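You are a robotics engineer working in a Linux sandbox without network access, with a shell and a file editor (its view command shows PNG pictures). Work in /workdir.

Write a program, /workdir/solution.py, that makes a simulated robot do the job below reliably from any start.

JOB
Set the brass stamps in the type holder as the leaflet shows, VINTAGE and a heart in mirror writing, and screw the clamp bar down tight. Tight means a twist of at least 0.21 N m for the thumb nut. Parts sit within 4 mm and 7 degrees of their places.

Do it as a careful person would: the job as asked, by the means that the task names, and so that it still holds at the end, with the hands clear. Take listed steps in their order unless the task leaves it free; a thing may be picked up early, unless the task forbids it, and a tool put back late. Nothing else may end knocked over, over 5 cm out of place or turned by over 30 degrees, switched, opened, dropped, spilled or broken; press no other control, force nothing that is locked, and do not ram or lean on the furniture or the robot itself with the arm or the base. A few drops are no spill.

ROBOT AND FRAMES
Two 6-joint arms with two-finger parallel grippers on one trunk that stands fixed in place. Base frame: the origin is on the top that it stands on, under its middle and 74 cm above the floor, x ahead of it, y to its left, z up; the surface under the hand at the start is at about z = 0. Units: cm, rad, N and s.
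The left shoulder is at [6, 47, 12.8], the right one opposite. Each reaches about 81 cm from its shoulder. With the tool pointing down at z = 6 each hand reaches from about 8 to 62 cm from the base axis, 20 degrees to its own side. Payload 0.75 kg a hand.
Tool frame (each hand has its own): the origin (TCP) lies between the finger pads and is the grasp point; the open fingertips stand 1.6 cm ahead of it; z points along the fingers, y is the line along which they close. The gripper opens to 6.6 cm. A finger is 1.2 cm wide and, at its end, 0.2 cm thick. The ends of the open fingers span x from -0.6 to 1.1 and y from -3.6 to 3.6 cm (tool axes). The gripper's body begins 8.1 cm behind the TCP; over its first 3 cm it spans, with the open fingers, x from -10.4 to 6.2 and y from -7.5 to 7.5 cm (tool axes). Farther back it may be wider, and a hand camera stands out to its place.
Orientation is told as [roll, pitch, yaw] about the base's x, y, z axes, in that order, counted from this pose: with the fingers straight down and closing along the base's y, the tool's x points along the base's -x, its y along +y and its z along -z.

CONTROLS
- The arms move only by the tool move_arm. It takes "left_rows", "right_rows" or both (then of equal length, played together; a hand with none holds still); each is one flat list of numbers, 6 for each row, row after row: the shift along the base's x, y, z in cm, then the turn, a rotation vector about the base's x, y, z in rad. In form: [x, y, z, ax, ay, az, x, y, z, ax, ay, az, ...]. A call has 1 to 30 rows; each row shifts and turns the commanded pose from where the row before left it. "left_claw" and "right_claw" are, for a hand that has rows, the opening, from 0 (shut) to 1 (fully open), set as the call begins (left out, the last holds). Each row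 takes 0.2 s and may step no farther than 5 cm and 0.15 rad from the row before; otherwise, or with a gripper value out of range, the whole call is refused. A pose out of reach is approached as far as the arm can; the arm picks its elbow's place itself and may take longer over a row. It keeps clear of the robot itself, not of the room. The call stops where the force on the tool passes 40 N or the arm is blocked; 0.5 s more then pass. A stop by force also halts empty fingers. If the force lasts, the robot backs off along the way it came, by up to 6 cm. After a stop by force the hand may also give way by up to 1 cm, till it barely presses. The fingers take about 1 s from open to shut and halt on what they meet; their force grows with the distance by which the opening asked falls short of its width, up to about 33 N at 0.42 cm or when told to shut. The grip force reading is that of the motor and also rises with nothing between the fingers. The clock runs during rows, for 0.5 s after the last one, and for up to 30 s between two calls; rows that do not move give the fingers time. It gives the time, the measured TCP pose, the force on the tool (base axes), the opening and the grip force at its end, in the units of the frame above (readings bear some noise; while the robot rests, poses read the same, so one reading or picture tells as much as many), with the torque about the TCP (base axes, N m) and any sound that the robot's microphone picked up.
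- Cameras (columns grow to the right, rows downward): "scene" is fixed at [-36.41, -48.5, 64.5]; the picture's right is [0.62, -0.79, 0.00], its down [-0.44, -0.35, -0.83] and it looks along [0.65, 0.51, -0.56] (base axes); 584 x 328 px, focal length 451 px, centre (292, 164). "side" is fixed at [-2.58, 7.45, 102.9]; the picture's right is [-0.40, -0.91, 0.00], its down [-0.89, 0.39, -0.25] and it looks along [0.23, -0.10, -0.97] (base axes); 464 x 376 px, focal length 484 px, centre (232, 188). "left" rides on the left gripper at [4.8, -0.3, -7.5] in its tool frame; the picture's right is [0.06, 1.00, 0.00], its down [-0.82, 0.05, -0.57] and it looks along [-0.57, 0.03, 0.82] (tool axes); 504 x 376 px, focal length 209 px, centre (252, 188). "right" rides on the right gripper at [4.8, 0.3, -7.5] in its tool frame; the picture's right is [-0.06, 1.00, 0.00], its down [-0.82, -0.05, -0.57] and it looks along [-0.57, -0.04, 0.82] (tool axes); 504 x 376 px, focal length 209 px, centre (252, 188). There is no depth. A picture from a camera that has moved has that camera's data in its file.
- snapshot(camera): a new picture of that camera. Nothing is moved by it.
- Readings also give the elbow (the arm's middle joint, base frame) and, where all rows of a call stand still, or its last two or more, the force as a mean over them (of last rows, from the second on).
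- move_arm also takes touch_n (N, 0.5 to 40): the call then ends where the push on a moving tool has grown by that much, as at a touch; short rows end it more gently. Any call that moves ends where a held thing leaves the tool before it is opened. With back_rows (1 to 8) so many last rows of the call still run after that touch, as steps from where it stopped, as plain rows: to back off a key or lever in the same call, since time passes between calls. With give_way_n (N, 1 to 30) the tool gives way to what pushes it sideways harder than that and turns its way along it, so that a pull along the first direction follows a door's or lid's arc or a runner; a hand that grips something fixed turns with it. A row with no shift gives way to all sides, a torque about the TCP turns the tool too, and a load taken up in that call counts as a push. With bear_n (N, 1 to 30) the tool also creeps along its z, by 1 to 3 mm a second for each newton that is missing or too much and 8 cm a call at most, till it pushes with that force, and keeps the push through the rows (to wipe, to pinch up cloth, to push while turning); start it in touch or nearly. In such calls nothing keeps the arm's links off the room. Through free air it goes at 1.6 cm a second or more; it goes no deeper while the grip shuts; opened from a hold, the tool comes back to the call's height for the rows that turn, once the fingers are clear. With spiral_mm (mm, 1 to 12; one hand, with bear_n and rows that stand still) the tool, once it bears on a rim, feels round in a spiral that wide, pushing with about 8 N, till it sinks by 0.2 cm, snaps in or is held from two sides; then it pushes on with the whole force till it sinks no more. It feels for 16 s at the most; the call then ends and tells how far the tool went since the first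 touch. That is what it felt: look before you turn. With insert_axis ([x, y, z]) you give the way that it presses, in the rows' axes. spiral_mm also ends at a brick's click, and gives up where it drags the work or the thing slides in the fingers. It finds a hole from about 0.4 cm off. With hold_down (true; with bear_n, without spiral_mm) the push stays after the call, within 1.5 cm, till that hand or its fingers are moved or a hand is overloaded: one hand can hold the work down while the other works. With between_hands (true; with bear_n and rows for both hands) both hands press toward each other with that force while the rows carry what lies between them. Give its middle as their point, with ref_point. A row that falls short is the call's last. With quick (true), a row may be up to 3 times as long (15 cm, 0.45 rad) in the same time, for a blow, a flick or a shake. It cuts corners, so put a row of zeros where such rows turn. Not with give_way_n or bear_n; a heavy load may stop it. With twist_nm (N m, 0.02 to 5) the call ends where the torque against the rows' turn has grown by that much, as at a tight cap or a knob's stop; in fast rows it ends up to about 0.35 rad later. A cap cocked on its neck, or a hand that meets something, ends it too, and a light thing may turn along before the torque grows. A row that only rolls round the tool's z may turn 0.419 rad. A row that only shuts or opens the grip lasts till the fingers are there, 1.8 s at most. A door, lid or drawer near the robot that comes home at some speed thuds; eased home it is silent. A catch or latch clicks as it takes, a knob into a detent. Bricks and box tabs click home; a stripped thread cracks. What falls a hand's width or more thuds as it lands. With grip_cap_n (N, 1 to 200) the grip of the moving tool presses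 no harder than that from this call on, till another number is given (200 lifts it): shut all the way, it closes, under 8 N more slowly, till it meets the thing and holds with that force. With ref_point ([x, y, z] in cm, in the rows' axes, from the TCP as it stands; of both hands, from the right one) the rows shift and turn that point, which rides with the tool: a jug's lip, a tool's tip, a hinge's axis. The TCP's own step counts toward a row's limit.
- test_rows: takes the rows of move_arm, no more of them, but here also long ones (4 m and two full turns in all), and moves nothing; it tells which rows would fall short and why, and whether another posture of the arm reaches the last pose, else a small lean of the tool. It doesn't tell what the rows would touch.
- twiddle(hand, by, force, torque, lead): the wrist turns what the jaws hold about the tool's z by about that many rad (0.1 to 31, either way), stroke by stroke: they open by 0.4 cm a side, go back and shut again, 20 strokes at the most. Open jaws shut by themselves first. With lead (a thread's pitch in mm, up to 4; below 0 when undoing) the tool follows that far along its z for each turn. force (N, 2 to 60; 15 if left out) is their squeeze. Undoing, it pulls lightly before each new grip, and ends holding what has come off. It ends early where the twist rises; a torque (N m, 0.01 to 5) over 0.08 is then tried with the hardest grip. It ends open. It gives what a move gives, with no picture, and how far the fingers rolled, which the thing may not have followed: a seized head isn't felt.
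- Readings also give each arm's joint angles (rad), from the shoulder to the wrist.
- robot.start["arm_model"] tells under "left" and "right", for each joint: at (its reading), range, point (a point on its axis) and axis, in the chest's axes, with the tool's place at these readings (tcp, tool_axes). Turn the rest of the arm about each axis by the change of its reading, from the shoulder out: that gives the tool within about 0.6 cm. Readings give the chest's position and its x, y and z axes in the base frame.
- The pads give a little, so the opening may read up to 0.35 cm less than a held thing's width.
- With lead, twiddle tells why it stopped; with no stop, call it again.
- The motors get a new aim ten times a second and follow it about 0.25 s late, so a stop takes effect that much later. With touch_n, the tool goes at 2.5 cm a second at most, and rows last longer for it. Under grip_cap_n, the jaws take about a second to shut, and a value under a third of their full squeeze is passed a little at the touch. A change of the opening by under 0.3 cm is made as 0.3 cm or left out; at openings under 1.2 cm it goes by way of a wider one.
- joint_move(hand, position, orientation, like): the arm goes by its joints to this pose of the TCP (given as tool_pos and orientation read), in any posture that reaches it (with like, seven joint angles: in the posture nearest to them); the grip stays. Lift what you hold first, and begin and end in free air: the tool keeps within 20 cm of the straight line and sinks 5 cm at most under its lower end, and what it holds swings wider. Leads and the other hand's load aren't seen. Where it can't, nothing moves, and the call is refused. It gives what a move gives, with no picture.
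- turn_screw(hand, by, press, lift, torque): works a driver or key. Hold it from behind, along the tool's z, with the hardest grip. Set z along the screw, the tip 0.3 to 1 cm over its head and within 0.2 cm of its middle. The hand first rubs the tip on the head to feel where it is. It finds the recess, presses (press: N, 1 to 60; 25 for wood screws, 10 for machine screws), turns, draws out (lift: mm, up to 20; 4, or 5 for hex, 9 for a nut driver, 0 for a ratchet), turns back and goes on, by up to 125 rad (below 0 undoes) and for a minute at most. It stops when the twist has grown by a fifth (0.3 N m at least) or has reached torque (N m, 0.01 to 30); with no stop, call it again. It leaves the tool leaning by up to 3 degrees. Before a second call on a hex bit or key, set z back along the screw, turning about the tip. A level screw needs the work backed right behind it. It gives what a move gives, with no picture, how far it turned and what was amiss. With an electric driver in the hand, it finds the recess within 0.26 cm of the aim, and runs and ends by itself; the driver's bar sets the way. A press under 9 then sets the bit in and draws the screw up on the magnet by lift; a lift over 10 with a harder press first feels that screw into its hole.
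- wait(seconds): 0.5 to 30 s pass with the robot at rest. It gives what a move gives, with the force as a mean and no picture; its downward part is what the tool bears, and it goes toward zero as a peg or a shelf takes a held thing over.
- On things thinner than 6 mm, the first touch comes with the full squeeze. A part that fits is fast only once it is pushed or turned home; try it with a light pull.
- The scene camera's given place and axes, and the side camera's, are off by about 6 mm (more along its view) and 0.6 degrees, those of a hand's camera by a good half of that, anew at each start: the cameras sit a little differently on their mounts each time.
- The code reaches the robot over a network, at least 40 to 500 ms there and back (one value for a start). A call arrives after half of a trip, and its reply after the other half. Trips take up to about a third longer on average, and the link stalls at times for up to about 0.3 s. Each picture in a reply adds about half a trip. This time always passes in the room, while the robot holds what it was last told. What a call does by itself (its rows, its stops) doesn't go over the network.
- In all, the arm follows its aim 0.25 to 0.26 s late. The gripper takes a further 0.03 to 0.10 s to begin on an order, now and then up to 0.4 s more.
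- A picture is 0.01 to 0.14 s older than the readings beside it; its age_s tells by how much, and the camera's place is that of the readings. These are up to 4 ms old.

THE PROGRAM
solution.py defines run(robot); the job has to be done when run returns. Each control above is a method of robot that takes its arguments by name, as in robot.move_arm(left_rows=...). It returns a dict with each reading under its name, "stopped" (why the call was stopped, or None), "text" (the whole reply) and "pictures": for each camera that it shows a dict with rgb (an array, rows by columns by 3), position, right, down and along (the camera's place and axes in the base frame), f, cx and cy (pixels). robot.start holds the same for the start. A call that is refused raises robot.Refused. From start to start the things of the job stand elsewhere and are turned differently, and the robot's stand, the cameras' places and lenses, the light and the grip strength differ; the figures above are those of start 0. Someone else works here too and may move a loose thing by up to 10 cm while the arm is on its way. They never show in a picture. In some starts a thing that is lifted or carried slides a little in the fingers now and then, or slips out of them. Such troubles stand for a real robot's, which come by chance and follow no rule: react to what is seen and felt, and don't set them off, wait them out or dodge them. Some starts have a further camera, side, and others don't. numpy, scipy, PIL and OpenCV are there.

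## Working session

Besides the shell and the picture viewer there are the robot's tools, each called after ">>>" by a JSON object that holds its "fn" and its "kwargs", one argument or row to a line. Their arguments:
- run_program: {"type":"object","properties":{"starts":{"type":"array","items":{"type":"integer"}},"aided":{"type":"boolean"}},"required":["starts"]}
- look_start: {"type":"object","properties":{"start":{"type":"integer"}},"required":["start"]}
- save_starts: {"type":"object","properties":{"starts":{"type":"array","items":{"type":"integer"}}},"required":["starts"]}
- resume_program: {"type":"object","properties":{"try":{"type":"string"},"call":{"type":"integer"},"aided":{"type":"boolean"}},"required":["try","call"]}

Start 0 reads:
clock: 0.0
left_tool_pos: [32.56, 13.7, 25.74]
left_orientation: [0.017, 0.014, -0.007]
left_wrist_force: [0.0, 0.0, -0.8]
left_torque: [-0.02, 0.0, 0.01]
left_width: 6.6
left_grasp_force: 0.1
left_joint angles: [0.897, 0.262, 0.0, 1.124, 0.0, 1.778, 0.89]
left_elbow: [14.4, 36.39, 40.19]
right_tool_pos: [31.65, -15.41, 22.27]
right_orientation: [-0.015, 0.014, 0.005]
right_wrist_force: [0.3, 0.0, 0.2]
right_torque: [0.0, 0.02, 0.02]
right_width: 6.6
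right_grasp_force: 0.0
right_joint angles: [0.888, 0.178, 0.0, 1.36, 0.002, 1.625, 0.881]
right_elbow: [13.0, -38.32, 41.29]
chest position: [-0.01, -0.01, 12.8]
chest axes: [[1.0, -0.0002, 0.0], [0.0002, 1.0, 0.0], [0.0, 0.0, 1.0]]
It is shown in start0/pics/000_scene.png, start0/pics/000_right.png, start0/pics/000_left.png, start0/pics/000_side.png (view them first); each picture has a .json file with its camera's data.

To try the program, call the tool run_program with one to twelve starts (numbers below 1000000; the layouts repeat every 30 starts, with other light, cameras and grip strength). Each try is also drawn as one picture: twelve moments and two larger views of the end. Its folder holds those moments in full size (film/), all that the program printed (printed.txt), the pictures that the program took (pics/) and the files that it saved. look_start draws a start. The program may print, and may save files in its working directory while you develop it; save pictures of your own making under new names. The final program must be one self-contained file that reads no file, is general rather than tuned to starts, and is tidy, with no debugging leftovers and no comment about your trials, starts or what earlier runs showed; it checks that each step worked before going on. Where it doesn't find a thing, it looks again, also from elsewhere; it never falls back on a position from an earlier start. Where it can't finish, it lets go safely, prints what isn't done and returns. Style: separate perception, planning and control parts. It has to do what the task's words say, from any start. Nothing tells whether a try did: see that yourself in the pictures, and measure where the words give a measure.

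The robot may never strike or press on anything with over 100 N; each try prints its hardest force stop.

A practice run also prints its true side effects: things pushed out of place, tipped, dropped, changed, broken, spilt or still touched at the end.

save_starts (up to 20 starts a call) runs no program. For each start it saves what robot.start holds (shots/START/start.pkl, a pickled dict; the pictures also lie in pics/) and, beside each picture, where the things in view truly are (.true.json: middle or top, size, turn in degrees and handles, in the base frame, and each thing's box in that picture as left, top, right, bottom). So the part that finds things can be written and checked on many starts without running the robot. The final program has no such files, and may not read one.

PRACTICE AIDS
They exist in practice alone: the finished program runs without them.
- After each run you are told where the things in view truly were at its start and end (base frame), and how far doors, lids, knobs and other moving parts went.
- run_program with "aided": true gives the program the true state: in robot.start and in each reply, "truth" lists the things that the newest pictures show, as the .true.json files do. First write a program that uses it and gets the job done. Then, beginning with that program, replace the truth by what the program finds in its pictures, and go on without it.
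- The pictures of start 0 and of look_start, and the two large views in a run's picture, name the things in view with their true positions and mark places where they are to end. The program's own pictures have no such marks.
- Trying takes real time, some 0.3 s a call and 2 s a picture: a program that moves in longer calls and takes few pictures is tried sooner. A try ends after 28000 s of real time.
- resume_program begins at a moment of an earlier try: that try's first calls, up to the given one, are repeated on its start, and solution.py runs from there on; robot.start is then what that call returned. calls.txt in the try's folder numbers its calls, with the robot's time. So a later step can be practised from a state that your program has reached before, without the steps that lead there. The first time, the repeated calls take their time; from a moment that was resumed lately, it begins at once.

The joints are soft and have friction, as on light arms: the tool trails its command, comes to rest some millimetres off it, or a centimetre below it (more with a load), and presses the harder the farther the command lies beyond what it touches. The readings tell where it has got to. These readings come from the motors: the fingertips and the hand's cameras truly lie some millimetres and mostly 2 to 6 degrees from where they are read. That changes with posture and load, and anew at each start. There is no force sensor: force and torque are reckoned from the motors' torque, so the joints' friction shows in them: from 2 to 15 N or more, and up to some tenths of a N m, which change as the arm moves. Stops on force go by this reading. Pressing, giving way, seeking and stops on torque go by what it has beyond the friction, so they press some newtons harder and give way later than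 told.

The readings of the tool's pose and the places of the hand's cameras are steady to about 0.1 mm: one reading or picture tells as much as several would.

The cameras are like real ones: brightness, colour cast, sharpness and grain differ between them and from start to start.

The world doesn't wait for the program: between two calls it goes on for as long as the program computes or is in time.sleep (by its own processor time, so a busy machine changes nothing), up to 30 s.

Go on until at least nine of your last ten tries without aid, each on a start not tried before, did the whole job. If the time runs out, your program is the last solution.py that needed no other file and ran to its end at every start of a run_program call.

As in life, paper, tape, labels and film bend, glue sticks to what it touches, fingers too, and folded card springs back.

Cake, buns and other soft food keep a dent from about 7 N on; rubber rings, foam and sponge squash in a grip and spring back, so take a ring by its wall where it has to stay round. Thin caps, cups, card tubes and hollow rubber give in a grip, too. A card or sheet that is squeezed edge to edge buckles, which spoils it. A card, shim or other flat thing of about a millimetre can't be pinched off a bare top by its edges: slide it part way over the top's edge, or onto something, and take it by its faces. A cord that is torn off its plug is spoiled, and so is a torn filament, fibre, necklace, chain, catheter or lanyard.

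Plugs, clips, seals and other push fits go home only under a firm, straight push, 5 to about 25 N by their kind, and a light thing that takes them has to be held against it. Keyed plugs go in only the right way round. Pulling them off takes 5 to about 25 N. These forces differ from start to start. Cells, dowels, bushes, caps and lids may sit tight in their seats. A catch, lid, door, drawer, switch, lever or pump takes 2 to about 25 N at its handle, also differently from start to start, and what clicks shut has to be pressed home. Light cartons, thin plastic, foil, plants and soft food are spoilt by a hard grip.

```bash
cd /workdir; ls -laR . | head -60; cat start0/pics/*.json; nproc; free -g; python3 -c "import numpy, scipy, cv2, PIL; print(numpy.__version__, scipy.__version__, cv2.__version__, PIL.__version__)"; python3 --version
```

```text
.:
total 16
drwxr-xr-x  4 agent agent 4096 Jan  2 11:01 .
drwxr-xr-x 22 root  root  4096 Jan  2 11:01 ..
drwxr-xr-x  2 agent agent 4096 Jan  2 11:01 pics
drwxr-xr-x  3 agent agent 4096 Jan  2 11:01 start0

./pics:
total 8
drwxr-xr-x 2 agent agent 4096 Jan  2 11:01 .
drwxr-xr-x 4 agent agent 4096 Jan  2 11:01 ..

./start0:
total 12
drwxr-xr-x 3 agent agent 4096 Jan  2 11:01 .
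drwxr-xr-x 4 agent agent 4096 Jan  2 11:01 ..
drwxr-xr-x 2 agent agent 4096 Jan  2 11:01 pics

./start0/pics:
total 1120
drwxr-xr-x 2 agent agent   4096 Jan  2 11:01 .
drwxr-xr-x 3 agent agent   4096 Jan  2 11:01 ..
-rw-r--r-- 1 agent agent    192 Jan  1  1970 000_left.json
-rw-r--r-- 1 agent agent 237984 Jan  1  1970 000_left.png
-rw-r--r-- 1 agent agent    198 Jan  1  1970 000_right.json
-rw-r--r-- 1 agent agent 276465 Jan  1  1970 000_right.png
-rw-r--r-- 1 agent agent    195 Jan  1  1970 000_scene.json
-rw-r--r-- 1 agent agent 326787 Jan  1  1970 000_scene.png
-rw-r--r-- 1 agent agent    195 Jan  1  1970 000_side.json
-rw-r--r-- 1 agent agent 274166 Jan  1  1970 000_side.png
{"position": [27.88, 13.31, 33.35], "right": [-0.0532, 0.9984, 0.0176], "down": [0.8254, 0.0341, 0.5634], "along": [0.562, 0.0444, -0.826], "f": 208.9, "cx": 252.0, "cy": 188.0, "age_s": 0.04}{"position": [26.84, -15.03, 29.78], "right": [0.0542, 0.9984, -0.0178], "down": [0.8256, -0.0347, 0.5631], "along": [0.5616, -0.0451, -0.8262], "f": 208.9, "cx": 252.0, "cy": 188.0, "age_s": 0.052}{"position": [-36.41, -48.5, 64.5], "right": [0.6164, -0.7874, 0.0], "down": [-0.4443, -0.3478, -0.8256], "along": [0.6501, 0.5089, -0.5642], "f": 450.6, "cx": 292.0, "cy": 164.0, "age_s": 0.056}{"position": [-2.58, 7.45, 102.9], "right": [-0.4038, -0.9148, 0.0], "down": [-0.8866, 0.3913, -0.2467], "along": [0.2257, -0.0996, -0.9691], "f": 484.5, "cx": 232.0, "cy": 188.0, "age_s": 0.047}2
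               total        used        free      shared  buff/cache   available
Mem:               3           0           3           0           0           3
Swap:              0           0           0
2.3.5 1.16.1 4.12.0 12.3.0
Python 3.13.15
```

View /workdir/start0/pics/000_scene.png

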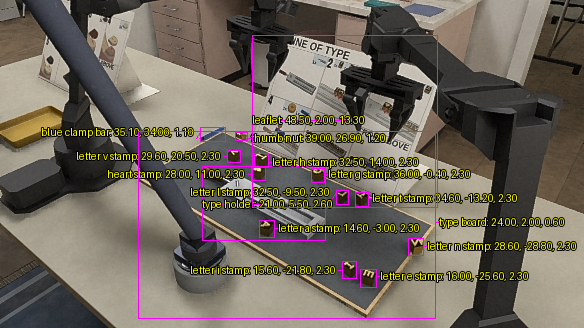

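View /workdir/start0/pics/000_right.png

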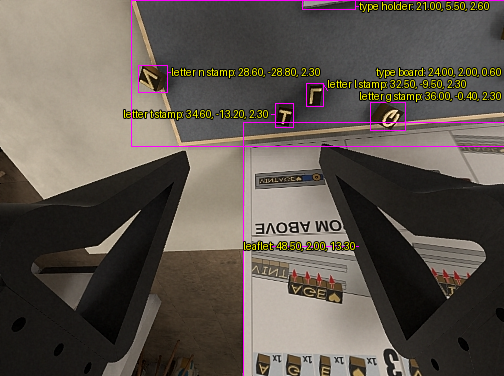

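View /workdir/start0/pics/000_left.png

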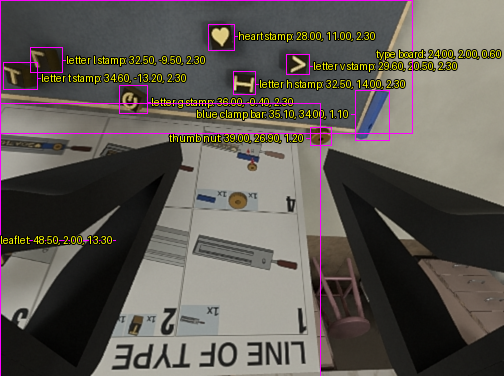

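View /workdir/start0/pics/000_side.png

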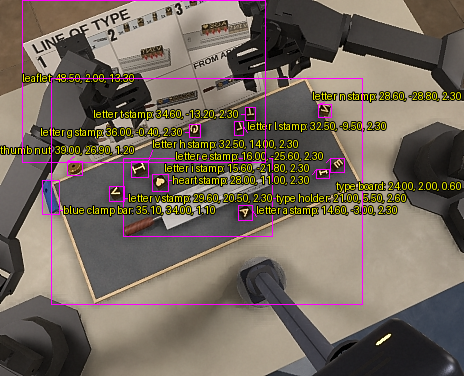

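>>> {"fn": "save_starts", "kwargs": {
  "starts": [0,1,2,3,4,5,6,7,8,9,10,11,12,13,14,15,16,17,18,19]
}}

```text
shots/0: start.pkl, pics/000_scene.true.json, pics/000_right.true.json, pics/000_left.true.json, pics/000_side.true.json
shots/1: start.pkl, pics/000_scene.true.json, pics/000_right.true.json, pics/000_left.true.json, pics/000_side.true.json
shots/2: start.pkl, pics/000_scene.true.json, pics/000_right.true.json, pics/000_left.true.json, pics/000_side.true.json
shots/3: start.pkl, pics/000_scene.true.json, pics/000_right.true.json, pics/000_left.true.json, pics/000_side.true.json
shots/4: start.pkl, pics/000_scene.true.json, pics/000_right.true.json, pics/000_left.true.json, pics/000_side.true.json
shots/5: start.pkl, pics/000_scene.true.json, pics/000_right.true.json, pics/000_left.true.json, pics/000_side.true.json
shots/6: start.pkl, pics/000_scene.true.json, pics/000_right.true.json, pics/000_left.true.json, pics/000_side.true.json
shots/7: start.pkl, pics/000_scene.true.json, pics/000_right.true.json, pics/000_left.true.json, pics/000_side.true.json
shots/8: start.pkl, pics/000_scene.true.json, pics/000_right.true.json, pics/000_left.true.json, pics/000_side.true.json
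shots/9: start.pkl, pics/000_scene.true.json, pics/000_right.true.json, pics/000_left.true.json, pics/000_side.true.json
shots/10: start.pkl, pics/000_scene.true.json, pics/000_right.true.json, pics/000_left.true.json, pics/000_side.true.json
shots/11: start.pkl, pics/000_scene.true.json, pics/000_right.true.json, pics/000_left.true.json, pics/000_side.true.json
shots/12: start.pkl, pics/000_scene.true.json, pics/000_right.true.json, pics/000_left.true.json, pics/000_side.true.json
shots/13: start.pkl, pics/000_scene.true.json, pics/000_right.true.json, pics/000_left.true.json, pics/000_side.true.json
shots/14: start.pkl, pics/000_scene.true.json, pics/000_right.true.json, pics/000_left.true.json, pics/000_side.true.json
shots/15: start.pkl, pics/000_scene.true.json, pics/000_right.true.json, pics/000_left.true.json, pics/000_side.true.json
shots/16: start.pkl, pics/000_scene.true.json, pics/000_right.true.json, pics/000_left.true.json, pics/000_side.true.json
shots/17: start.pkl, pics/000_scene.true.json, pics/000_right.true.json, pics/000_left.true.json, pics/000_side.true.json
shots/18: start.pkl, pics/000_scene.true.json, pics/000_right.true.json, pics/000_left.true.json, pics/000_side.true.json
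shots/19: start.pkl, pics/000_scene.true.json, pics/000_right.true.json, pics/000_left.true.json, pics/000_side.true.json
```

>>> {"fn": "save_starts", "kwargs": {
  "starts": [20,21,22,23,24,25,26,27,28,29]
}}

```text
shots/20: start.pkl, pics/000_scene.true.json, pics/000_right.true.json, pics/000_left.true.json, pics/000_side.true.json
shots/21: start.pkl, pics/000_scene.true.json, pics/000_right.true.json, pics/000_left.true.json, pics/000_side.true.json
shots/22: start.pkl, pics/000_scene.true.json, pics/000_right.true.json, pics/000_left.true.json, pics/000_side.true.json
shots/23: start.pkl, pics/000_scene.true.json, pics/000_right.true.json, pics/000_left.true.json, pics/000_side.true.json
shots/24: start.pkl, pics/000_scene.true.json, pics/000_right.true.json, pics/000_left.true.json, pics/000_side.true.json
shots/25: start.pkl, pics/000_scene.true.json, pics/000_right.true.json, pics/000_left.true.json, pics/000_side.true.json
shots/26: start.pkl, pics/000_scene.true.json, pics/000_right.true.json, pics/000_left.true.json, pics/000_side.true.json
shots/27: start.pkl, pics/000_scene.true.json, pics/000_right.true.json, pics/000_left.true.json, pics/000_side.true.json
shots/28: start.pkl, pics/000_scene.true.json, pics/000_right.true.json, pics/000_left.true.json, pics/000_side.true.json
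shots/29: start.pkl, pics/000_scene.true.json, pics/000_right.true.json, pics/000_left.true.json, pics/000_side.true.json
```

```bash
cd /workdir; ls shots/0 shots/0/pics; cat shots/0/pics/000_scene.true.json; echo; python3 -c "
import pickle
s=pickle.load(open('shots/0/start.pkl','rb'))
for k,v in s.items():
    if k=='pictures':
        for c,p in v.items(): print(c,{a:(b if a!='rgb' else b.shape) for a,b in p.items()})
    else: print(k,repr(v))
"
```

```text
shots/0:
pics
start.pkl

shots/0/pics:
000_left.json
000_left.png
000_left.true.json
000_right.json
000_right.png
000_right.true.json
000_scene.json
000_scene.png
000_scene.true.json
000_side.json
000_side.png
000_side.true.json
{"time_s": 0.0, "things": [{"name": "type holder", "centre": [21.0, 5.5, 2.6], "size": [32.8, 6.4, 3.0], "yaw": -90.0, "tilt": 0, "foot_top_z": [1.1, 4.2], "box": [202, 166, 325, 240]}, {"name": "letter v stamp", "centre": [29.6, 20.5, 2.3], "size": [2.0, 2.2, 2.3], "yaw": -176.0, "tilt": 0, "foot_top_z": [1.1, 3.4], "box": [227, 150, 240, 162]}, {"name": "letter i stamp", "centre": [15.6, -21.8, 2.3], "size": [1.2, 2.2, 2.3], "yaw": -9.0, "tilt": 0, "foot_top_z": [1.1, 3.4], "box": [342, 261, 356, 278]}, {"name": "letter n stamp", "centre": [28.6, -28.8, 2.3], "size": [1.8, 2.2, 2.3], "yaw": 141.0, "tilt": 0, "foot_top_z": [1.1, 3.4], "box": [408, 238, 423, 255]}, {"name": "letter t stamp", "centre": [34.6, -13.2, 2.3], "size": [1.7, 2.2, 2.3], "yaw": 75.0, "tilt": 0, "foot_top_z": [1.1, 3.4], "box": [355, 192, 368, 206]}, {"name": "letter a stamp", "centre": [14.6, -3.0, 2.3], "size": [2.2, 2.2, 2.3], "yaw": -165.0, "tilt": 0, "foot_top_z": [1.1, 3.4], "box": [259, 220, 274, 237]}, {"name": "letter g stamp", "centre": [36.0, -0.4, 2.3], "size": [2.3, 2.2, 2.3], "yaw": -28.0, "tilt": 0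, "foot_top_z": [1.1, 3.4], "box": [311, 168, 324, 182]}, {"name": "letter e stamp", "centre": [16.0, -25.6, 2.3], "size": [1.6, 2.2, 2.3], "yaw": 12.0, "tilt": 0, "foot_top_z": [1.1, 3.4], "box": [360, 269, 376, 287]}, {"name": "heart stamp", "centre": [28.0, 11.0, 2.3], "size": [2.5, 2.2, 2.3], "yaw": 102.0, "tilt": 0, "foot_top_z": [1.1, 3.4], "box": [251, 166, 265, 180]}, {"name": "blue clamp bar", "centre": [35.1, 34.0, 1.1], "size": [7.1, 2.2, 1.0], "yaw": 177.0, "tilt": 37, "foot_top_z": [0.0, 2.1], "box": [200, 127, 225, 141]}, {"name": "thumb nut", "centre": [39.0, 26.9, 1.2], "size": [3.0, 3.0, 1.2], "yaw": -171.0, "tilt": 29, "foot_top_z": [-0.1, 2.6], "box": [235, 132, 247, 140]}, {"name": "letter l stamp", "centre": [32.5, -9.5, 2.3], "size": [1.4, 2.2, 2.3], "yaw": -94.0, "tilt": 0, "foot_top_z": [1.1, 3.4], "box": [336, 190, 348, 204]}, {"name": "letter h stamp", "centre": [32.5, 14.0, 2.3], "size": [2.6, 2.2, 2.3], "yaw": -90.0, "tilt": 0, "foot_top_z": [1.1, 3.4], "box": [254, 153, 268, 167]}, {"name": "leaflet", "centre": [48.5, 2.0, 13.3], "size": [42.0, 19.3, 26.5], "yaw": -90.0, "tilt": 0, "foot_top_z": [0.0, 26.5], "box": [252, 35, 437, 207]}, {"name": "type board", "centre": [24.0, 2.0, 0.6], "size": [62.0, 28.0, 1.1], "yaw": -90.0, "tilt": 0, "foot_top_z": [0.0, 1.1], "box": [138, 131, 435, 318]}]}
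stopped None
text 'clock: 0.0\nleft_tool_pos: [32.56, 13.7, 25.74]\nleft_orientation: [0.017, 0.014, -0.007]\nleft_wrist_force: [0.0, 0.0, -0.8]\nleft_torque: [-0.02, 0.0, 0.01]\nleft_width: 6.6\nleft_grasp_force: 0.1\nleft_joint angles: [0.897, 0.262, 0.0, 1.124, 0.0, 1.778, 0.89]\nleft_elbow: [14.4, 36.39, 40.19]\nright_tool_pos: [31.65, -15.41, 22.27]\nright_orientation: [-0.015, 0.014, 0.005]\nright_wrist_force: [0.3, 0.0, 0.2]\nright_torque: [0.0, 0.02, 0.02]\nright_width: 6.6\nright_grasp_force: 0.0\nright_joint angles: [0.888, 0.178, 0.0, 1.36, 0.002, 1.625, 0.881]\nright_elbow: [13.0, -38.32, 41.29]\nchest position: [-0.01, -0.01, 12.8]\nchest axes: [[1.0, -0.0002, 0.0], [0.0002, 1.0, 0.0], [0.0, 0.0, 1.0]]'
clock 0.0
left_tool_pos [32.56, 13.7, 25.74]
left_orientation [0.017, 0.014, -0.007]
left_wrist_force [0.0, 0.0, -0.8]
left_torque [-0.02, 0.0, 0.01]
left_width 6.6
left_grasp_force 0.1
left_joint angles [0.897, 0.262, 0.0, 1.124, 0.0, 1.778, 0.89]
left_elbow [14.4, 36.39, 40.19]
right_tool_pos [31.65, -15.41, 22.27]
right_orientation [-0.015, 0.014, 0.005]
right_wrist_force [0.3, 0.0, 0.2]
right_torque [0.0, 0.02, 0.02]
right_width 6.6
right_grasp_force 0.0
right_joint angles [0.888, 0.178, 0.0, 1.36, 0.002, 1.625, 0.881]
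right_elbow [13.0, -38.32, 41.29]
chest position [-0.01, -0.01, 12.8]
chest axes [[1.0, -0.0002, 0.0], [0.0002, 1.0, 0.0], [0.0, 0.0, 1.0]]
scene {'position': array([-36.41, -48.5 ,  64.5 ]), 'right': array([ 0.6164, -0.7874,  0.    ]), 'down': array([-0.4443, -0.3478, -0.8256]), 'along': array([ 0.6501,  0.5089, -0.5642]), 'f': 450.6, 'cx': 292.0, 'cy': 164.0, 'age_s': 0.056, 'rgb': (328, 584, 3)}
right {'position': array([ 26.84, -15.03,  29.78]), 'right': array([ 0.0542,  0.9984, -0.0178]), 'down': array([ 0.8256, -0.0347,  0.5631]), 'along': array([ 0.5616, -0.0451, -0.8262]), 'f': 208.9, 'cx': 252.0, 'cy': 188.0, 'age_s': 0.052, 'rgb': (376, 504, 3)}
left {'position': array([27.88, 13.31, 33.35]), 'right': array([-0.0532,  0.9984,  0.0176]), 'down': array([0.8254, 0.0341, 0.5634]), 'along': array([ 0.562 ,  0.0444, -0.826 ]), 'f': 208.9, 'cx': 252.0, 'cy': 188.0, 'age_s': 0.04, 'rgb': (376, 504, 3)}
side {'position': array([ -2.58,   7.45, 102.9 ]), 'right': array([-0.4038, -0.9148,  0.    ]), 'down': array([-0.8866,  0.3913, -0.2467]), 'along': array([ 0.2257, -0.0996, -0.9691]), 'f': 484.5, 'cx': 232.0, 'cy': 188.0, 'age_s': 0.047, 'rgb': (376, 464, 3)}
arm_model {'left': {'at': [0.89745, 0.2625, 0.0, 1.12417, 0.0007, 1.77779, 0.89047], 'range': [[-3.05433, 3.05433], [-1.81514, 1.22173], [0.0, 0.0], [0.03491, 3.10669], [-3.05433, 3.05433], [-1.8326, 2.19911], [-3.05433, 3.05433]], 'point': [[6.0, 47.0, -4.8], [6.0, 47.0, 0.0], [6.0, 47.0, 0.0], [14.44, 36.42, 27.43], [26.7, 21.05, 31.09], [32.83, 13.36, 32.92], [32.68, 13.54, 22.45]], 'axis': [[0.0, 0.0, -1.0], [0.7818, 0.6236, 0.0], [0.0, 0.0, 0.0], [0.7818, 0.6236, 0.0], [-0.6131, 0.7686, -0.183], [0.7818, 0.6235, -0.0007], [0.0149, -0.0175, 0.9997]], 'slides': [False, False, False, False, False, False, False],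 'tcp': [32.54, 13.71, 12.95], 'tool_axes': [[-0.9999, 0.0063, 0.0142], [0.0065, 0.9998, 0.0174], [-0.0141, 0.0175, -0.9997]]}, 'right': {'at': [0.8882, 0.17837, 0.0, 1.36014, 0.00157, 1.62577, 0.88209], 'range': [[-3.05433, 3.05433], [-1.81514, 1.22173], [0.0, 0.0], [0.03491, 3.10669], [-3.05433, 3.05433], [-1.8326, 2.19911], [-3.05433, 3.05433]], 'point': [[6.0, -47.0, -4.8], [6.0, -47.0, 0.0], [6.0, -47.0, 0.0], [13.05, -38.32, 28.47], [25.66, -22.81, 29.12], [31.97, -15.06, 29.44], [31.81, -15.23, 18.97]], 'axis': [[0.0, 0.0, 1.0], [-0.7759, 0.6308, 0.0], [0.0, 0.0, 0.0], [-0.7759, 0.6308, 0.0], [0.6305, 0.7755, 0.0323], [-0.7759, 0.6308, 0.0016], [-0.0155, -0.0166, -0.9997]], 'slides': [False, False, False, False, False, False, False], 'tcp': [31.67, -15.39, 9.47], 'tool_axes': [[-0.9999, -0.0053, 0.0148], [-0.0055, 0.9998, -0.0165], [-0.0147, -0.0166, -0.9998]]}}
```

```bash
cd /workdir; mkdir -p tmp; cat > tools.py <<'EOF'
import numpy as np, cv2, pickle, json
from PIL import Image
def up(im, s=2, interp=cv2.INTER_CUBIC):
    return cv2.resize(im,None,fx=s,fy=s,interpolation=interp)
def save(p, im): Image.fromarray(np.clip(im,0,255).astype(np.uint8)).save(p)
def load(p): return np.array(Image.open(p).convert('RGB'))
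def grid(ims, n):
    h=max(i.shape[0] for i in ims); w=max(i.shape[1] for i in ims)
    rows=(len(ims)+n-1)//n
    out=np.zeros((rows*h,n*w,3),np.uint8)
    for k,i in enumerate(ims):
        if i.ndim==2: i=np.dstack([i]*3)
        out[k//n*h:k//n*h+i.shape[0],k%n*w:k%n*w+i.shape[1]]=i
    return out
EOF
python3 -c "
from tools import *
save('tmp/a.png',up(load('shots/0/pics/000_scene.png'),3))
save('tmp/b.png',up(load('shots/0/pics/000_side.png'),3))
import json
for s in range(30):
    T=json.load(open(f'shots/{s}/pics/000_scene.true.json'))['things']
    print(s, len(T), [(t['name'][:12],t['centre'],t['yaw'],t['tilt']) for t in T if t['name'] in('type holder','blue clamp bar','thumb nut','type board','leaflet')])
"
```

```text
0 15 [('type holder', [21.0, 5.5, 2.6], -90.0, 0), ('blue clamp b', [35.1, 34.0, 1.1], 177.0, 37), ('thumb nut', [39.0, 26.9, 1.2], -171.0, 29), ('leaflet', [48.5, 2.0, 13.3], -90.0, 0), ('type board', [24.0, 2.0, 0.6], -90.0, 0)]
1 15 [('type holder', [20.1, 0.5, 2.6], -89.0, 0), ('blue clamp b', [37.3, 24.6, 1.4], 68.0, 22), ('thumb nut', [29.4, 29.0, 1.3], -40.0, 32), ('type board', [23.1, -3.0, 0.6], -89.0, 0), ('leaflet', [48.5, -3.0, 13.3], -90.0, 0)]
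2 15 [('type holder', [26.0, 0.5, 2.6], -90.0, 0), ('blue clamp b', [18.1, -4.1, 1.6], -112.0, 0), ('thumb nut', [40.5, 29.1, 1.2], -37.0, 27), ('type board', [29.0, -3.0, 0.6], -90.0, 0), ('leaflet', [54.2, -2.2, 13.3], -91.0, 0)]
3 15 [('type holder', [26.2, 6.2, 2.6], -96.0, 0), ('blue clamp b', [43.8, 21.7, 1.6], 98.0, 0), ('thumb nut', [35.4, -11.5, 1.7], -43.0, 0), ('type board', [33.0, -7.7, 0.6], -90.0, 0), ('leaflet', [58.9, -3.7, 13.3], -92.0, 0)]
4 15 [('type holder', [17.8, 2.7, 2.6], -102.0, 0), ('blue clamp b', [27.5, 32.8, 1.6], -5.0, 0), ('thumb nut', [31.7, 21.0, 1.7], 158.0, 0), ('type board', [29.0, 2.0, 0.6], -90.0, 0), ('leaflet', [53.7, 1.9, 13.3], -90.0, 0)]
5 15 [('type holder', [14.9, -10.0, 2.6], 78.0, 0), ('blue clamp b', [30.3, 26.6, 1.6], 128.0, 0), ('thumb nut', [22.2, 25.7, 1.7], 158.0, 0), ('type board', [29.0, -3.0, 0.6], -90.0, 0), ('leaflet', [53.5, -3.0, 13.3], -90.0, 0)]
6 15 [('type holder', [17.3, -2.9, 2.6], -91.0, 0), ('blue clamp b', [33.3, 28.4, 1.5], -21.0, 25), ('thumb nut', [23.1, 18.7, 1.7], -156.0, 0), ('leaflet', [48.5, -3.0, 13.3], -90.0, 0), ('type board', [24.0, -3.0, 0.6], -90.0, 0)]
7 15 [('type holder', [16.7, -4.5, 2.6], 66.0, 0), ('blue clamp b', [26.6, 18.5, 1.6], 9.0, 0), ('thumb nut', [19.5, 24.9, 1.7], 101.0, 0), ('leaflet', [49.4, -4.9, 13.3], -90.0, 0), ('type board', [23.4, -4.0, 0.6], -90.0, 0)]
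8 15 [('type holder', [29.9, -8.0, 2.6], 93.0, 0), ('blue clamp b', [42.0, 14.5, 1.6], -86.0, 0), ('thumb nut', [37.7, 23.8, 1.3], -177.0, 31), ('type board', [34.0, -8.0, 0.6], -90.0, 0), ('leaflet', [58.6, -8.4, 13.3], -90.0, 0)]
9 15 [('type holder', [18.3, 11.5, 2.6], 94.0, 0), ('blue clamp b', [36.0, 33.4, 1.5], 104.0, 16), ('thumb nut', [34.3, 24.0, 1.7], -178.0, 0), ('type board', [29.0, 2.0, 0.6], -90.0, 0), ('leaflet', [54.1, -0.3, 13.3], -90.0, 0)]
10 15 [('type holder', [21.0, 0.5, 2.6], -90.0, 0), ('blue clamp b', [13.2, 10.8, 1.6], 63.0, 0), ('thumb nut', [27.6, 26.6, 1.7], -31.0, 0), ('leaflet', [48.5, -3.0, 13.3], -90.0, 0), ('type board', [24.0, -3.0, 0.6], -90.0, 0)]
11 15 [('type holder', [26.0, 10.5, 2.6], -90.0, 0), ('blue clamp b', [26.8, 33.4, 1.6], 161.0, 0), ('thumb nut', [38.8, 39.1, 1.2], 29.0, 27), ('leaflet', [53.5, 7.0, 13.3], -90.0, 0), ('type board', [29.0, 7.0, 0.6], -90.0, 0)]
12 15 [('type holder', [21.7, 9.1, 2.6], -95.0, 0), ('blue clamp b', [37.0, 19.5, 1.6], -86.0, 0), ('thumb nut', [29.9, 25.9, 1.7], 171.0, 0), ('type board', [29.0, -3.0, 0.6], -90.0, 0), ('leaflet', [53.5, -3.0, 13.3], -90.0, 0)]
13 15 [('type holder', [26.0, 5.5, 2.6], -90.0, 0), ('blue clamp b', [44.0, 28.9, 1.4], -23.0, 14), ('thumb nut', [22.4, 26.6, 1.7], 177.0, 0), ('type board', [29.0, 2.0, 0.6], -90.0, 0), ('leaflet', [53.8, 2.3, 13.3], -90.0, 0)]
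14 15 [('type holder', [21.0, 0.5, 2.6], -90.0, 0), ('blue clamp b', [12.8, 3.2, 1.6], -15.0, 0), ('thumb nut', [16.2, 22.4, 1.7], 100.0, 0), ('type board', [24.0, -3.0, 0.6], -90.0, 0), ('leaflet', [49.2, -2.3, 13.3], -90.0, 0)]
15 15 [('type holder', [21.0, 5.5, 2.6], -90.0, 0), ('blue clamp b', [32.7, 30.1, 1.6], -111.0, 0), ('thumb nut', [14.3, 16.8, 1.7], -62.0, 0), ('leaflet', [48.5, 2.0, 13.3], -90.0, 0), ('type board', [24.0, 2.0, 0.6], -90.0, 0)]
16 15 [('type holder', [31.0, 0.5, 2.6], -90.0, 0), ('blue clamp b', [23.1, 9.4, 1.6], -123.0, 0), ('thumb nut', [31.9, 21.3, 1.7], 51.0, 0), ('type board', [34.0, -3.0, 0.6], -90.0, 0), ('leaflet', [59.0, -1.1, 13.3], -91.0, 0)]
17 15 [('type holder', [18.6, 6.3, 2.6], -88.0, 0), ('blue clamp b', [26.0, 32.7, 1.6], 173.0, 0), ('thumb nut', [32.1, 26.0, 1.7], -46.0, 0), ('leaflet', [49.1, 0.0, 13.3], -91.0, 0), ('type board', [24.0, 2.0, 0.6], -90.0, 0)]
18 15 [('type holder', [25.0, 1.3, 2.6], -119.0, 0), ('blue clamp b', [30.5, 31.9, 1.6], 42.0, 0), ('thumb nut', [31.5, 24.4, 1.7], -117.0, 0), ('type board', [31.2, 2.7, 0.6], -90.0, 0), ('leaflet', [57.4, 2.1, 13.3], -90.0, 0)]
19 15 [('type holder', [26.0, 0.5, 2.6], -90.0, 0), ('blue clamp b', [37.7, 26.6, 1.6], 101.0, 0), ('thumb nut', [24.3, 20.8, 1.7], 124.0, 0), ('type board', [29.0, -3.0, 0.6], -90.0, 0), ('leaflet', [53.5, -3.0, 13.3], -90.0, 0)]
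20 15 [('type holder', [31.0, 0.5, 2.6], -90.0, 0), ('blue clamp b', [46.2, 28.4, 1.5], -56.0, 16), ('thumb nut', [20.8, -1.1, 1.7], -73.0, 0), ('type board', [34.0, -3.0, 0.6], -90.0, 0), ('leaflet', [58.5, -3.0, 13.3], -90.0, 0)]
21 15 [('type holder', [30.5, 6.6, 2.6], -89.0, 0), ('blue clamp b', [32.7, 30.5, 1.6], -68.0, 0), ('thumb nut', [47.7, 32.8, 1.5], 90.0, 44), ('type board', [33.6, 3.1, 0.6], -89.0, 0), ('leaflet', [58.5, 2.0, 13.3], -90.0, 0)]
22 15 [('type holder', [24.3, 1.8, 2.6], -90.0, 0), ('blue clamp b', [35.4, 20.8, 1.6], -86.0, 0), ('thumb nut', [40.1, 24.9, 1.7], -81.0, 0), ('type board', [27.2, -1.7, 0.6], -90.0, 0), ('leaflet', [53.1, -6.1, 13.3], -89.0, 0)]
23 15 [('type holder', [20.1, -3.2, 2.6], 114.0, 0), ('blue clamp b', [33.6, 17.8, 1.6], -151.0, 0), ('thumb nut', [23.0, 21.4, 1.7], 69.0, 0), ('type board', [29.0, -8.0, 0.6], -90.0, 0), ('leaflet', [54.2, -9.6, 13.3], -92.0, 0)]
24 15 [('type holder', [26.0, 5.5, 2.6], -90.0, 0), ('blue clamp b', [26.6, 32.6, 1.6], 9.0, 0), ('thumb nut', [26.4, 27.6, 1.7], -5.0, 0), ('type board', [29.0, 2.0, 0.6], -90.0, 0), ('leaflet', [54.1, 3.7, 13.3], -91.0, 0)]
25 15 [('type holder', [31.0, 10.5, 2.6], -90.0, 0), ('blue clamp b', [44.8, 37.1, 1.6], 82.0, 0), ('thumb nut', [42.2, 30.0, 1.7], -80.0, 0), ('type board', [34.0, 7.0, 0.6], -90.0, 0), ('leaflet', [59.0, 6.8, 13.3], -91.0, 0)]
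26 15 [('type holder', [21.0, 0.5, 2.6], -90.0, 0), ('blue clamp b', [31.2, 22.5, 1.6], -105.0, 0), ('thumb nut', [24.9, 25.9, 1.7], -102.0, 0), ('leaflet', [49.0, -1.6, 13.3], -91.0, 0), ('type board', [24.0, -3.0, 0.6], -90.0, 0)]
27 15 [('type holder', [17.0, -15.3, 2.6], 88.0, 0), ('blue clamp b', [34.5, 29.8, 1.6], -133.0, 0), ('thumb nut', [28.7, 8.0, 1.7], -147.0, 0), ('type board', [29.0, 2.0, 0.6], -90.0, 0), ('leaflet', [54.0, 0.5, 13.3], -89.0, 0)]
28 16 [('type holder', [21.0, 0.5, 2.6], -90.0, 0), ('blue clamp b', [33.8, 25.4, 1.6], 100.0, 0), ('thumb nut', [14.8, 8.7, 1.7], -6.0, 0), ('leaflet', [49.3, -4.4, 13.3], -88.0, 0), ('leaflet', [34.9, 84.0, 13.3], -90.0, 0), ('type board', [24.0, -3.0, 0.6], -90.0, 0)]
29 15 [('type holder', [26.0, 5.5, 2.6], -90.0, 0), ('blue clamp b', [26.1, 33.6, 1.4], 13.0, 28), ('thumb nut', [43.7, 31.8, 1.4], -114.0, 35), ('type board', [29.0, 2.0, 0.6], -90.0, 0), ('leaflet', [53.5, 2.0, 13.3], -90.0, 0)]
```

View /workdir/tmp/a.png

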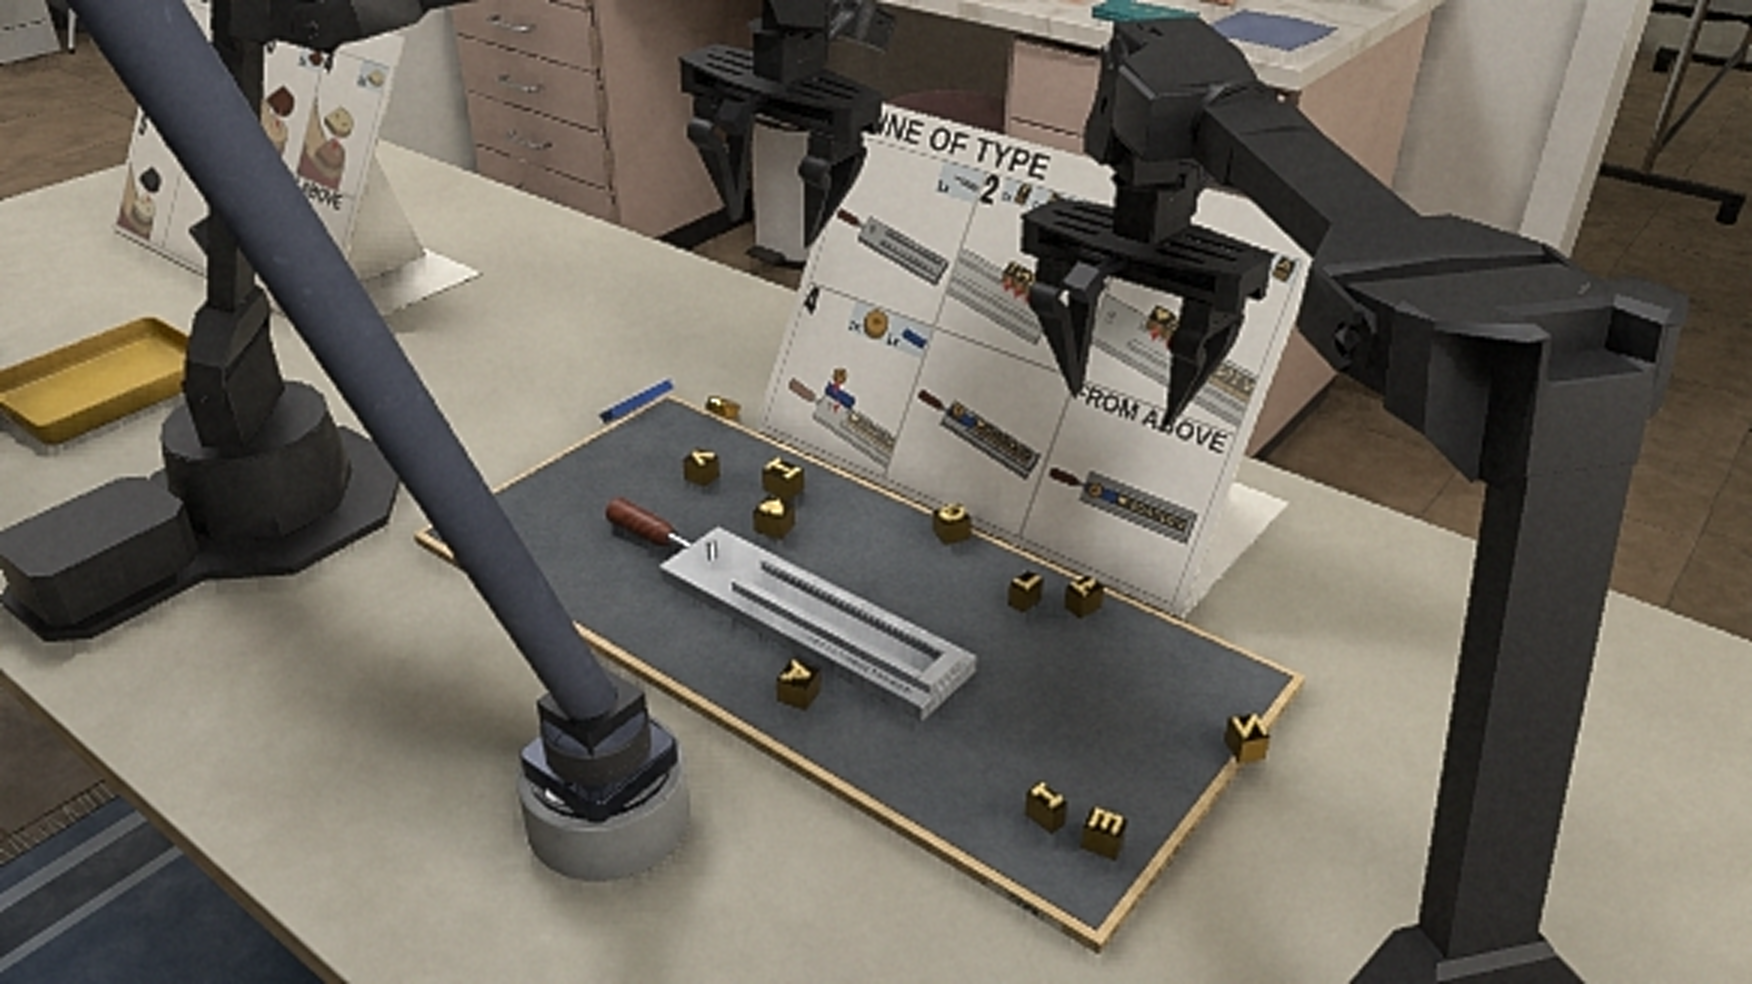

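View /workdir/tmp/b.png

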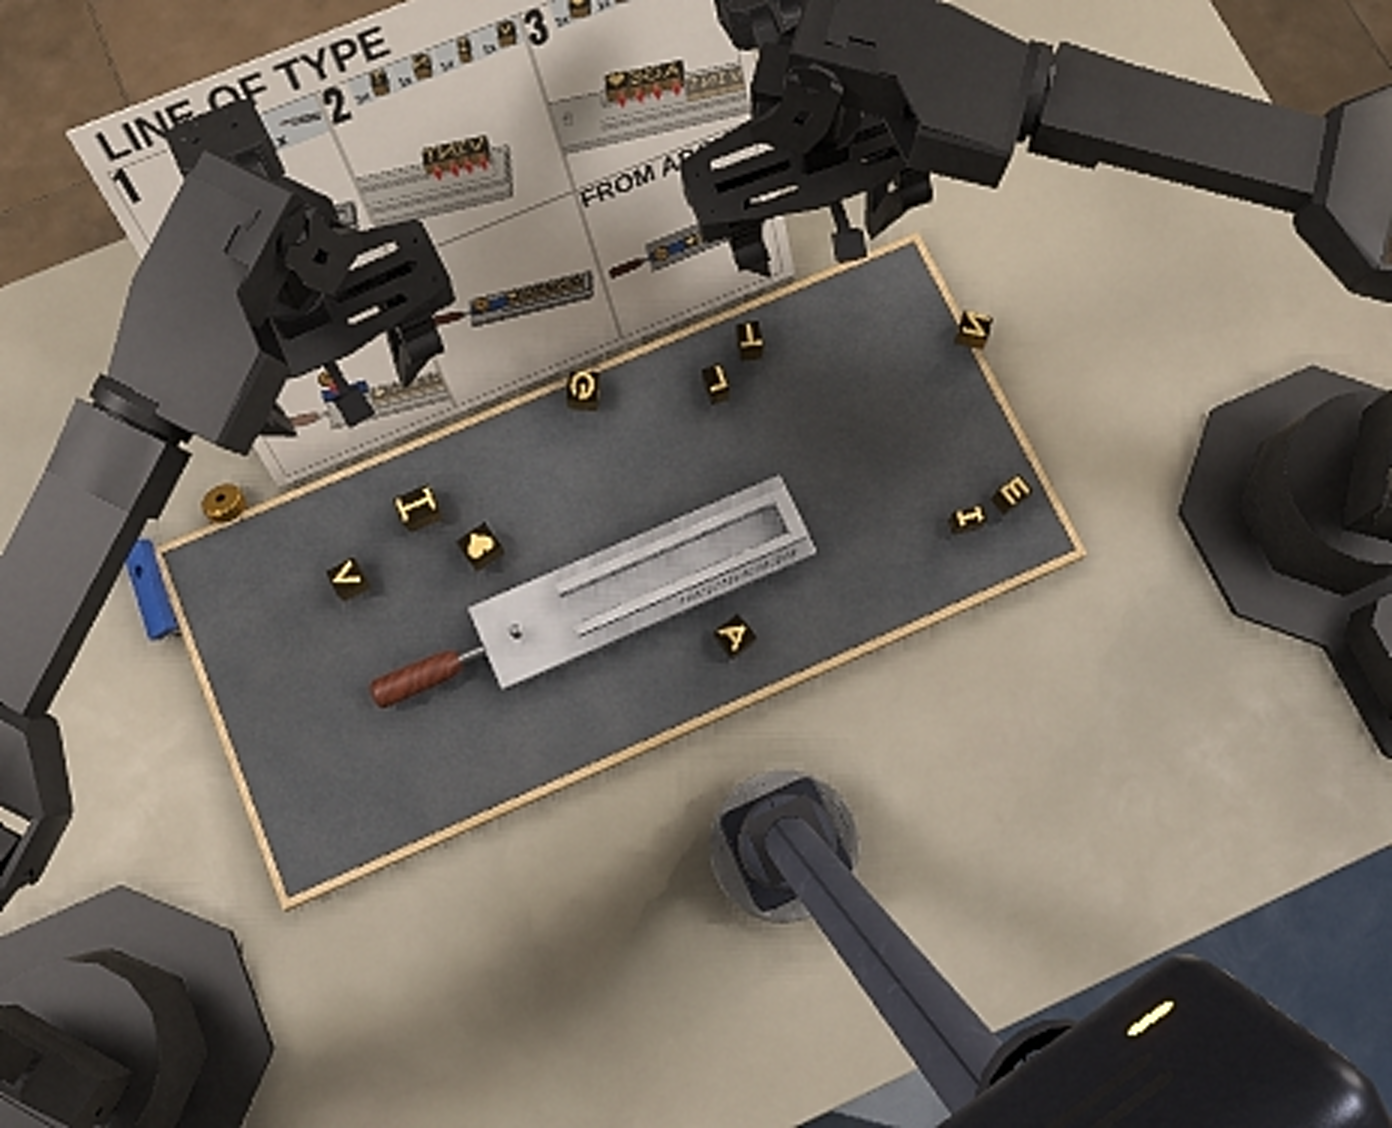

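```bash
cd /workdir; python3 -c "
from tools import *
for k in range(3):
    ims=[]
    for s in range(k*12,min(30,k*12+12)):
        im=load(f'shots/{s}/pics/000_scene.png').copy(); cv2.putText(im,str(s),(5,25),0,0.9,(255,0,0),2); ims.append(im)
    save(f'tmp/sc{k}.png',grid(ims,3))
import pickle
for s in range(30):
    S=pickle.load(open(f'shots/{s}/start.pkl','rb'))
    P=S['pictures']
    print(s,list(P), P['scene']['position'],P['scene']['f'],P['scene']['rgb'].shape,P['left']['f'],P['right']['f'],P['left']['rgb'].shape,S['left_tool_pos'],S['right_tool_pos'],S['chest position'], P['side']['position'] if 'side' in P else None)
"
```

```text
0 ['scene', 'right', 'left', 'side'] [-36.41 -48.5   64.5 ] 450.6 (328, 584, 3) 208.9 208.9 (376, 504, 3) [32.56, 13.7, 25.74] [31.65, -15.41, 22.27] [-0.01, -0.01, 12.8] [ -2.58   7.45 102.9 ]
1 ['scene', 'right', 'left', 'side'] [-23.19 -42.77  79.88] 450.6 (328, 584, 3) 208.9 208.9 (376, 504, 3) [28.68, 0.44, 22.07] [33.17, -25.36, 22.35] [-0.01, 0.01, 12.82] [-25.38  -7.17 129.75]
2 ['scene', 'right', 'left', 'side'] [ 78.56 -51.1   59.75] 418.5 (328, 584, 3) 208.9 208.9 (376, 504, 3) [32.0, 15.05, 24.25] [31.23, -16.45, 25.51] [-0.0, 0.0, 12.8] [-4.75 -3.16 99.31]
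3 ['scene', 'right', 'left', 'side'] [-19.78  38.48  78.71] 450.6 (328, 584, 3) 208.9 208.9 (376, 504, 3) [34.7, 6.11, 22.24] [29.81, -19.03, 28.69] [0.01, 0.0, 12.79] [-13.56  12.1  132.25]
4 ['scene', 'right', 'left', 'side'] [-30.49  58.65  62.82] 450.6 (328, 584, 3) 208.9 208.9 (376, 504, 3) [34.18, 8.52, 22.25] [31.99, -14.7, 22.38] [-0.0, -0.0, 12.79] [ -4.15  11.29 102.22]
5 ['scene', 'right', 'left', 'side'] [ 56.23 -54.99  79.26] 358.3 (328, 584, 3) 208.9 208.9 (376, 504, 3) [33.49, 11.01, 22.28] [28.56, -20.88, 29.23] [0.0, 0.0, 12.8] [-37.91  58.41  55.11]
6 ['scene', 'right', 'left', 'side'] [-32.28  50.29  75.72] 450.6 (328, 584, 3) 208.9 208.9 (376, 504, 3) [34.59, 6.67, 22.23] [34.72, -23.21, 22.44] [-0.01, 0.01, 12.79] [-18.59  10.15 137.5 ]
7 ['scene', 'right', 'left', 'side'] [-43.    59.46  97.14] 450.6 (328, 584, 3) 208.9 208.9 (376, 504, 3) [34.41, 7.65, 22.24] [32.4, -26.46, 29.51] [-0.01, -0.01, 12.8] [ -2.58 -12.88  98.1 ]
8 ['scene', 'right', 'left', 'side'] [ 86.9  -46.21  60.66] 422.8 (328, 584, 3) 208.9 208.9 (376, 504, 3) [34.13, 8.74, 22.27] [36.71, -19.7, 22.35] [-0.01, 0.01, 12.81] [-15.96 -22.99 132.1 ]
9 ['scene', 'right', 'left', 'side'] [-49.39 -67.24  84.5 ] 450.6 (328, 584, 3) 208.9 208.9 (376, 504, 3) [33.73, 24.68, 25.97] [33.83, -9.42, 22.25] [0.01, 0.01, 12.8] [  4.2    8.42 102.17]
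10 ['scene', 'right', 'left', 'side'] [-21.87 -52.29  69.59] 450.6 (328, 584, 3) 208.9 208.9 (376, 504, 3) [34.97, 4.4, 22.11] [35.2, -22.37, 22.31] [-0.02, 0.01, 12.82] [  5.33   0.64 100.48]
11 ['scene', 'right', 'left', 'side'] [ -6.96 -32.76  88.86] 426.7 (328, 584, 3) 208.9 208.9 (376, 504, 3) [35.87, 21.3, 22.34] [34.47, -6.85, 22.13] [0.02, 0.0, 12.79] [-30.44 -56.68  36.51]
12 ['scene', 'right', 'left', 'side'] [-25.22 -61.88  62.63] 448.8 (328, 584, 3) 208.9 208.9 (376, 504, 3) [33.53, 10.78, 22.31] [36.6, -19.92, 22.45] [0.01, 0.01, 12.81] [-14.66 -36.3  128.32]
13 ['scene', 'right', 'left', 'side'] [ 98.05 -56.98  90.19] 450.6 (328, 584, 3) 208.9 208.9 (376, 504, 3) [36.75, 19.76, 22.31] [27.77, -7.21, 25.78] [0.0, -0.0, 12.79] [-30.21  61.53  49.36]
14 ['scene', 'right', 'left', 'side'] [-35.09  45.3  112.97] 450.6 (328, 584, 3) 208.9 208.9 (376, 504, 3) [28.61, 3.7, 26.89] [34.58, -23.31, 22.35] [-0.02, -0.01, 12.79] [  6.35 -11.15 101.93]
15 ['scene', 'right', 'left', 'side'] [-24.97 -51.54  69.62] 450.6 (328, 584, 3) 208.9 208.9 (376, 504, 3) [30.58, 17.82, 29.08] [34.24, -7.83, 22.14] [-0.0, 0.0, 12.82] [-13.08  13.25  96.31]
16 ['scene', 'right', 'left', 'side'] [80.68 -6.1  79.93] 419.5 (328, 584, 3) 208.9 208.9 (376, 504, 3) [32.62, 13.54, 22.33] [32.84, -12.49, 22.26] [0.01, -0.01, 12.8] [ -3.72 -16.97  97.2 ]
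17 ['scene', 'right', 'left', 'side'] [76.23 13.24 78.85] 415.4 (328, 584, 3) 208.9 208.9 (376, 504, 3) [27.95, 7.1, 27.85] [32.44, -13.7, 22.39] [0.01, -0.02, 12.81] [-27.54 -62.96  50.01]
18 ['scene', 'right', 'left', 'side'] [78.79 20.32 81.24] 387.6 (328, 584, 3) 208.9 208.9 (376, 504, 3) [33.34, 11.37, 22.31] [35.51, -21.94, 22.45] [-0.0, 0.0, 12.8] [  0.87   4.49 102.1 ]
19 ['scene', 'right', 'left', 'side'] [-16.17 -39.16  82.33] 450.6 (328, 584, 3) 208.9 208.9 (376, 504, 3) [34.13, 8.98, 22.24] [28.46, -21.08, 28.45] [0.01, 0.01, 12.79] [-20.08   4.72 129.38]
20 ['scene', 'right', 'left', 'side'] [89.32 -8.72 81.58] 450.6 (328, 584, 3) 208.9 208.9 (376, 504, 3) [28.7, 0.57, 22.08] [38.67, -36.53, 28.53] [-0.01, 0.0, 12.8] [-10.54 -32.9  132.19]
21 ['scene', 'right', 'left', 'side'] [-43.02 -70.21  79.27] 450.6 (328, 584, 3) 208.9 208.9 (376, 504, 3) [32.62, 13.52, 25.08] [33.21, -11.44, 22.22] [0.01, 0.01, 12.8] [  7.94  14.06 100.64]
22 ['scene', 'right', 'left', 'side'] [-18.41 -40.53  80.52] 450.6 (328, 584, 3) 208.9 208.9 (376, 504, 3) [31.75, 15.36, 22.23] [32.03, -14.82, 27.14] [-0.01, 0.01, 12.8] [35.37  8.58 98.95]
23 ['scene', 'right', 'left', 'side'] [-6.29 33.46 85.04] 385.8 (328, 584, 3) 208.9 208.9 (376, 504, 3) [34.15, 9.02, 24.94] [30.04, -18.71, 28.45] [-0.01, 0.01, 12.79] [-26.44  -6.14 127.72]
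24 ['scene', 'right', 'left', 'side'] [-17.23 -40.04  78.06] 409.4 (328, 584, 3) 208.9 208.9 (376, 504, 3) [34.02, 9.01, 22.13] [31.89, -15.05, 25.08] [-0.0, -0.01, 12.8] [-15.89  71.31 106.03]
25 ['scene', 'right', 'left', 'side'] [ 71.95 -15.32  86.83] 415.4 (328, 584, 3) 208.9 208.9 (376, 504, 3) [38.08, 27.49, 22.37] [28.62, -1.03, 22.18] [-0.0, 0.0, 12.81] [  3.28   5.4  102.74]
26 ['scene', 'right', 'left', 'side'] [-15.51  44.4   85.34] 450.6 (328, 584, 3) 208.9 208.9 (376, 504, 3) [33.6, 11.01, 26.46] [30.76, -17.37, 25.89] [-0.02, 0.01, 12.79] [ -2.43 -11.86 103.61]
27 ['scene', 'right', 'left', 'side'] [-24.96  53.91  67.1 ] 450.6 (328, 584, 3) 208.9 208.9 (376, 504, 3) [34.22, 8.64, 25.34] [36.52, -20.12, 22.42] [0.01, 0.01, 12.77] [  3.5    0.85 101.56]
28 ['scene', 'right', 'left', 'side'] [-30.87  50.61  88.49] 450.6 (328, 584, 3) 208.9 208.9 (376, 504, 3) [39.4, 47.22, 20.13] [31.77, -27.25, 31.34] [0.0, 0.0, 12.81] [-25.71   2.98 141.35]
29 ['scene', 'right', 'left', 'side'] [-19.46 -54.19  61.58] 450.6 (328, 584, 3) 208.9 208.9 (376, 504, 3) [32.28, 14.32, 22.28] [31.81, -15.12, 27.61] [0.01, -0.0, 12.8] [10.46 21.56 99.58]
```

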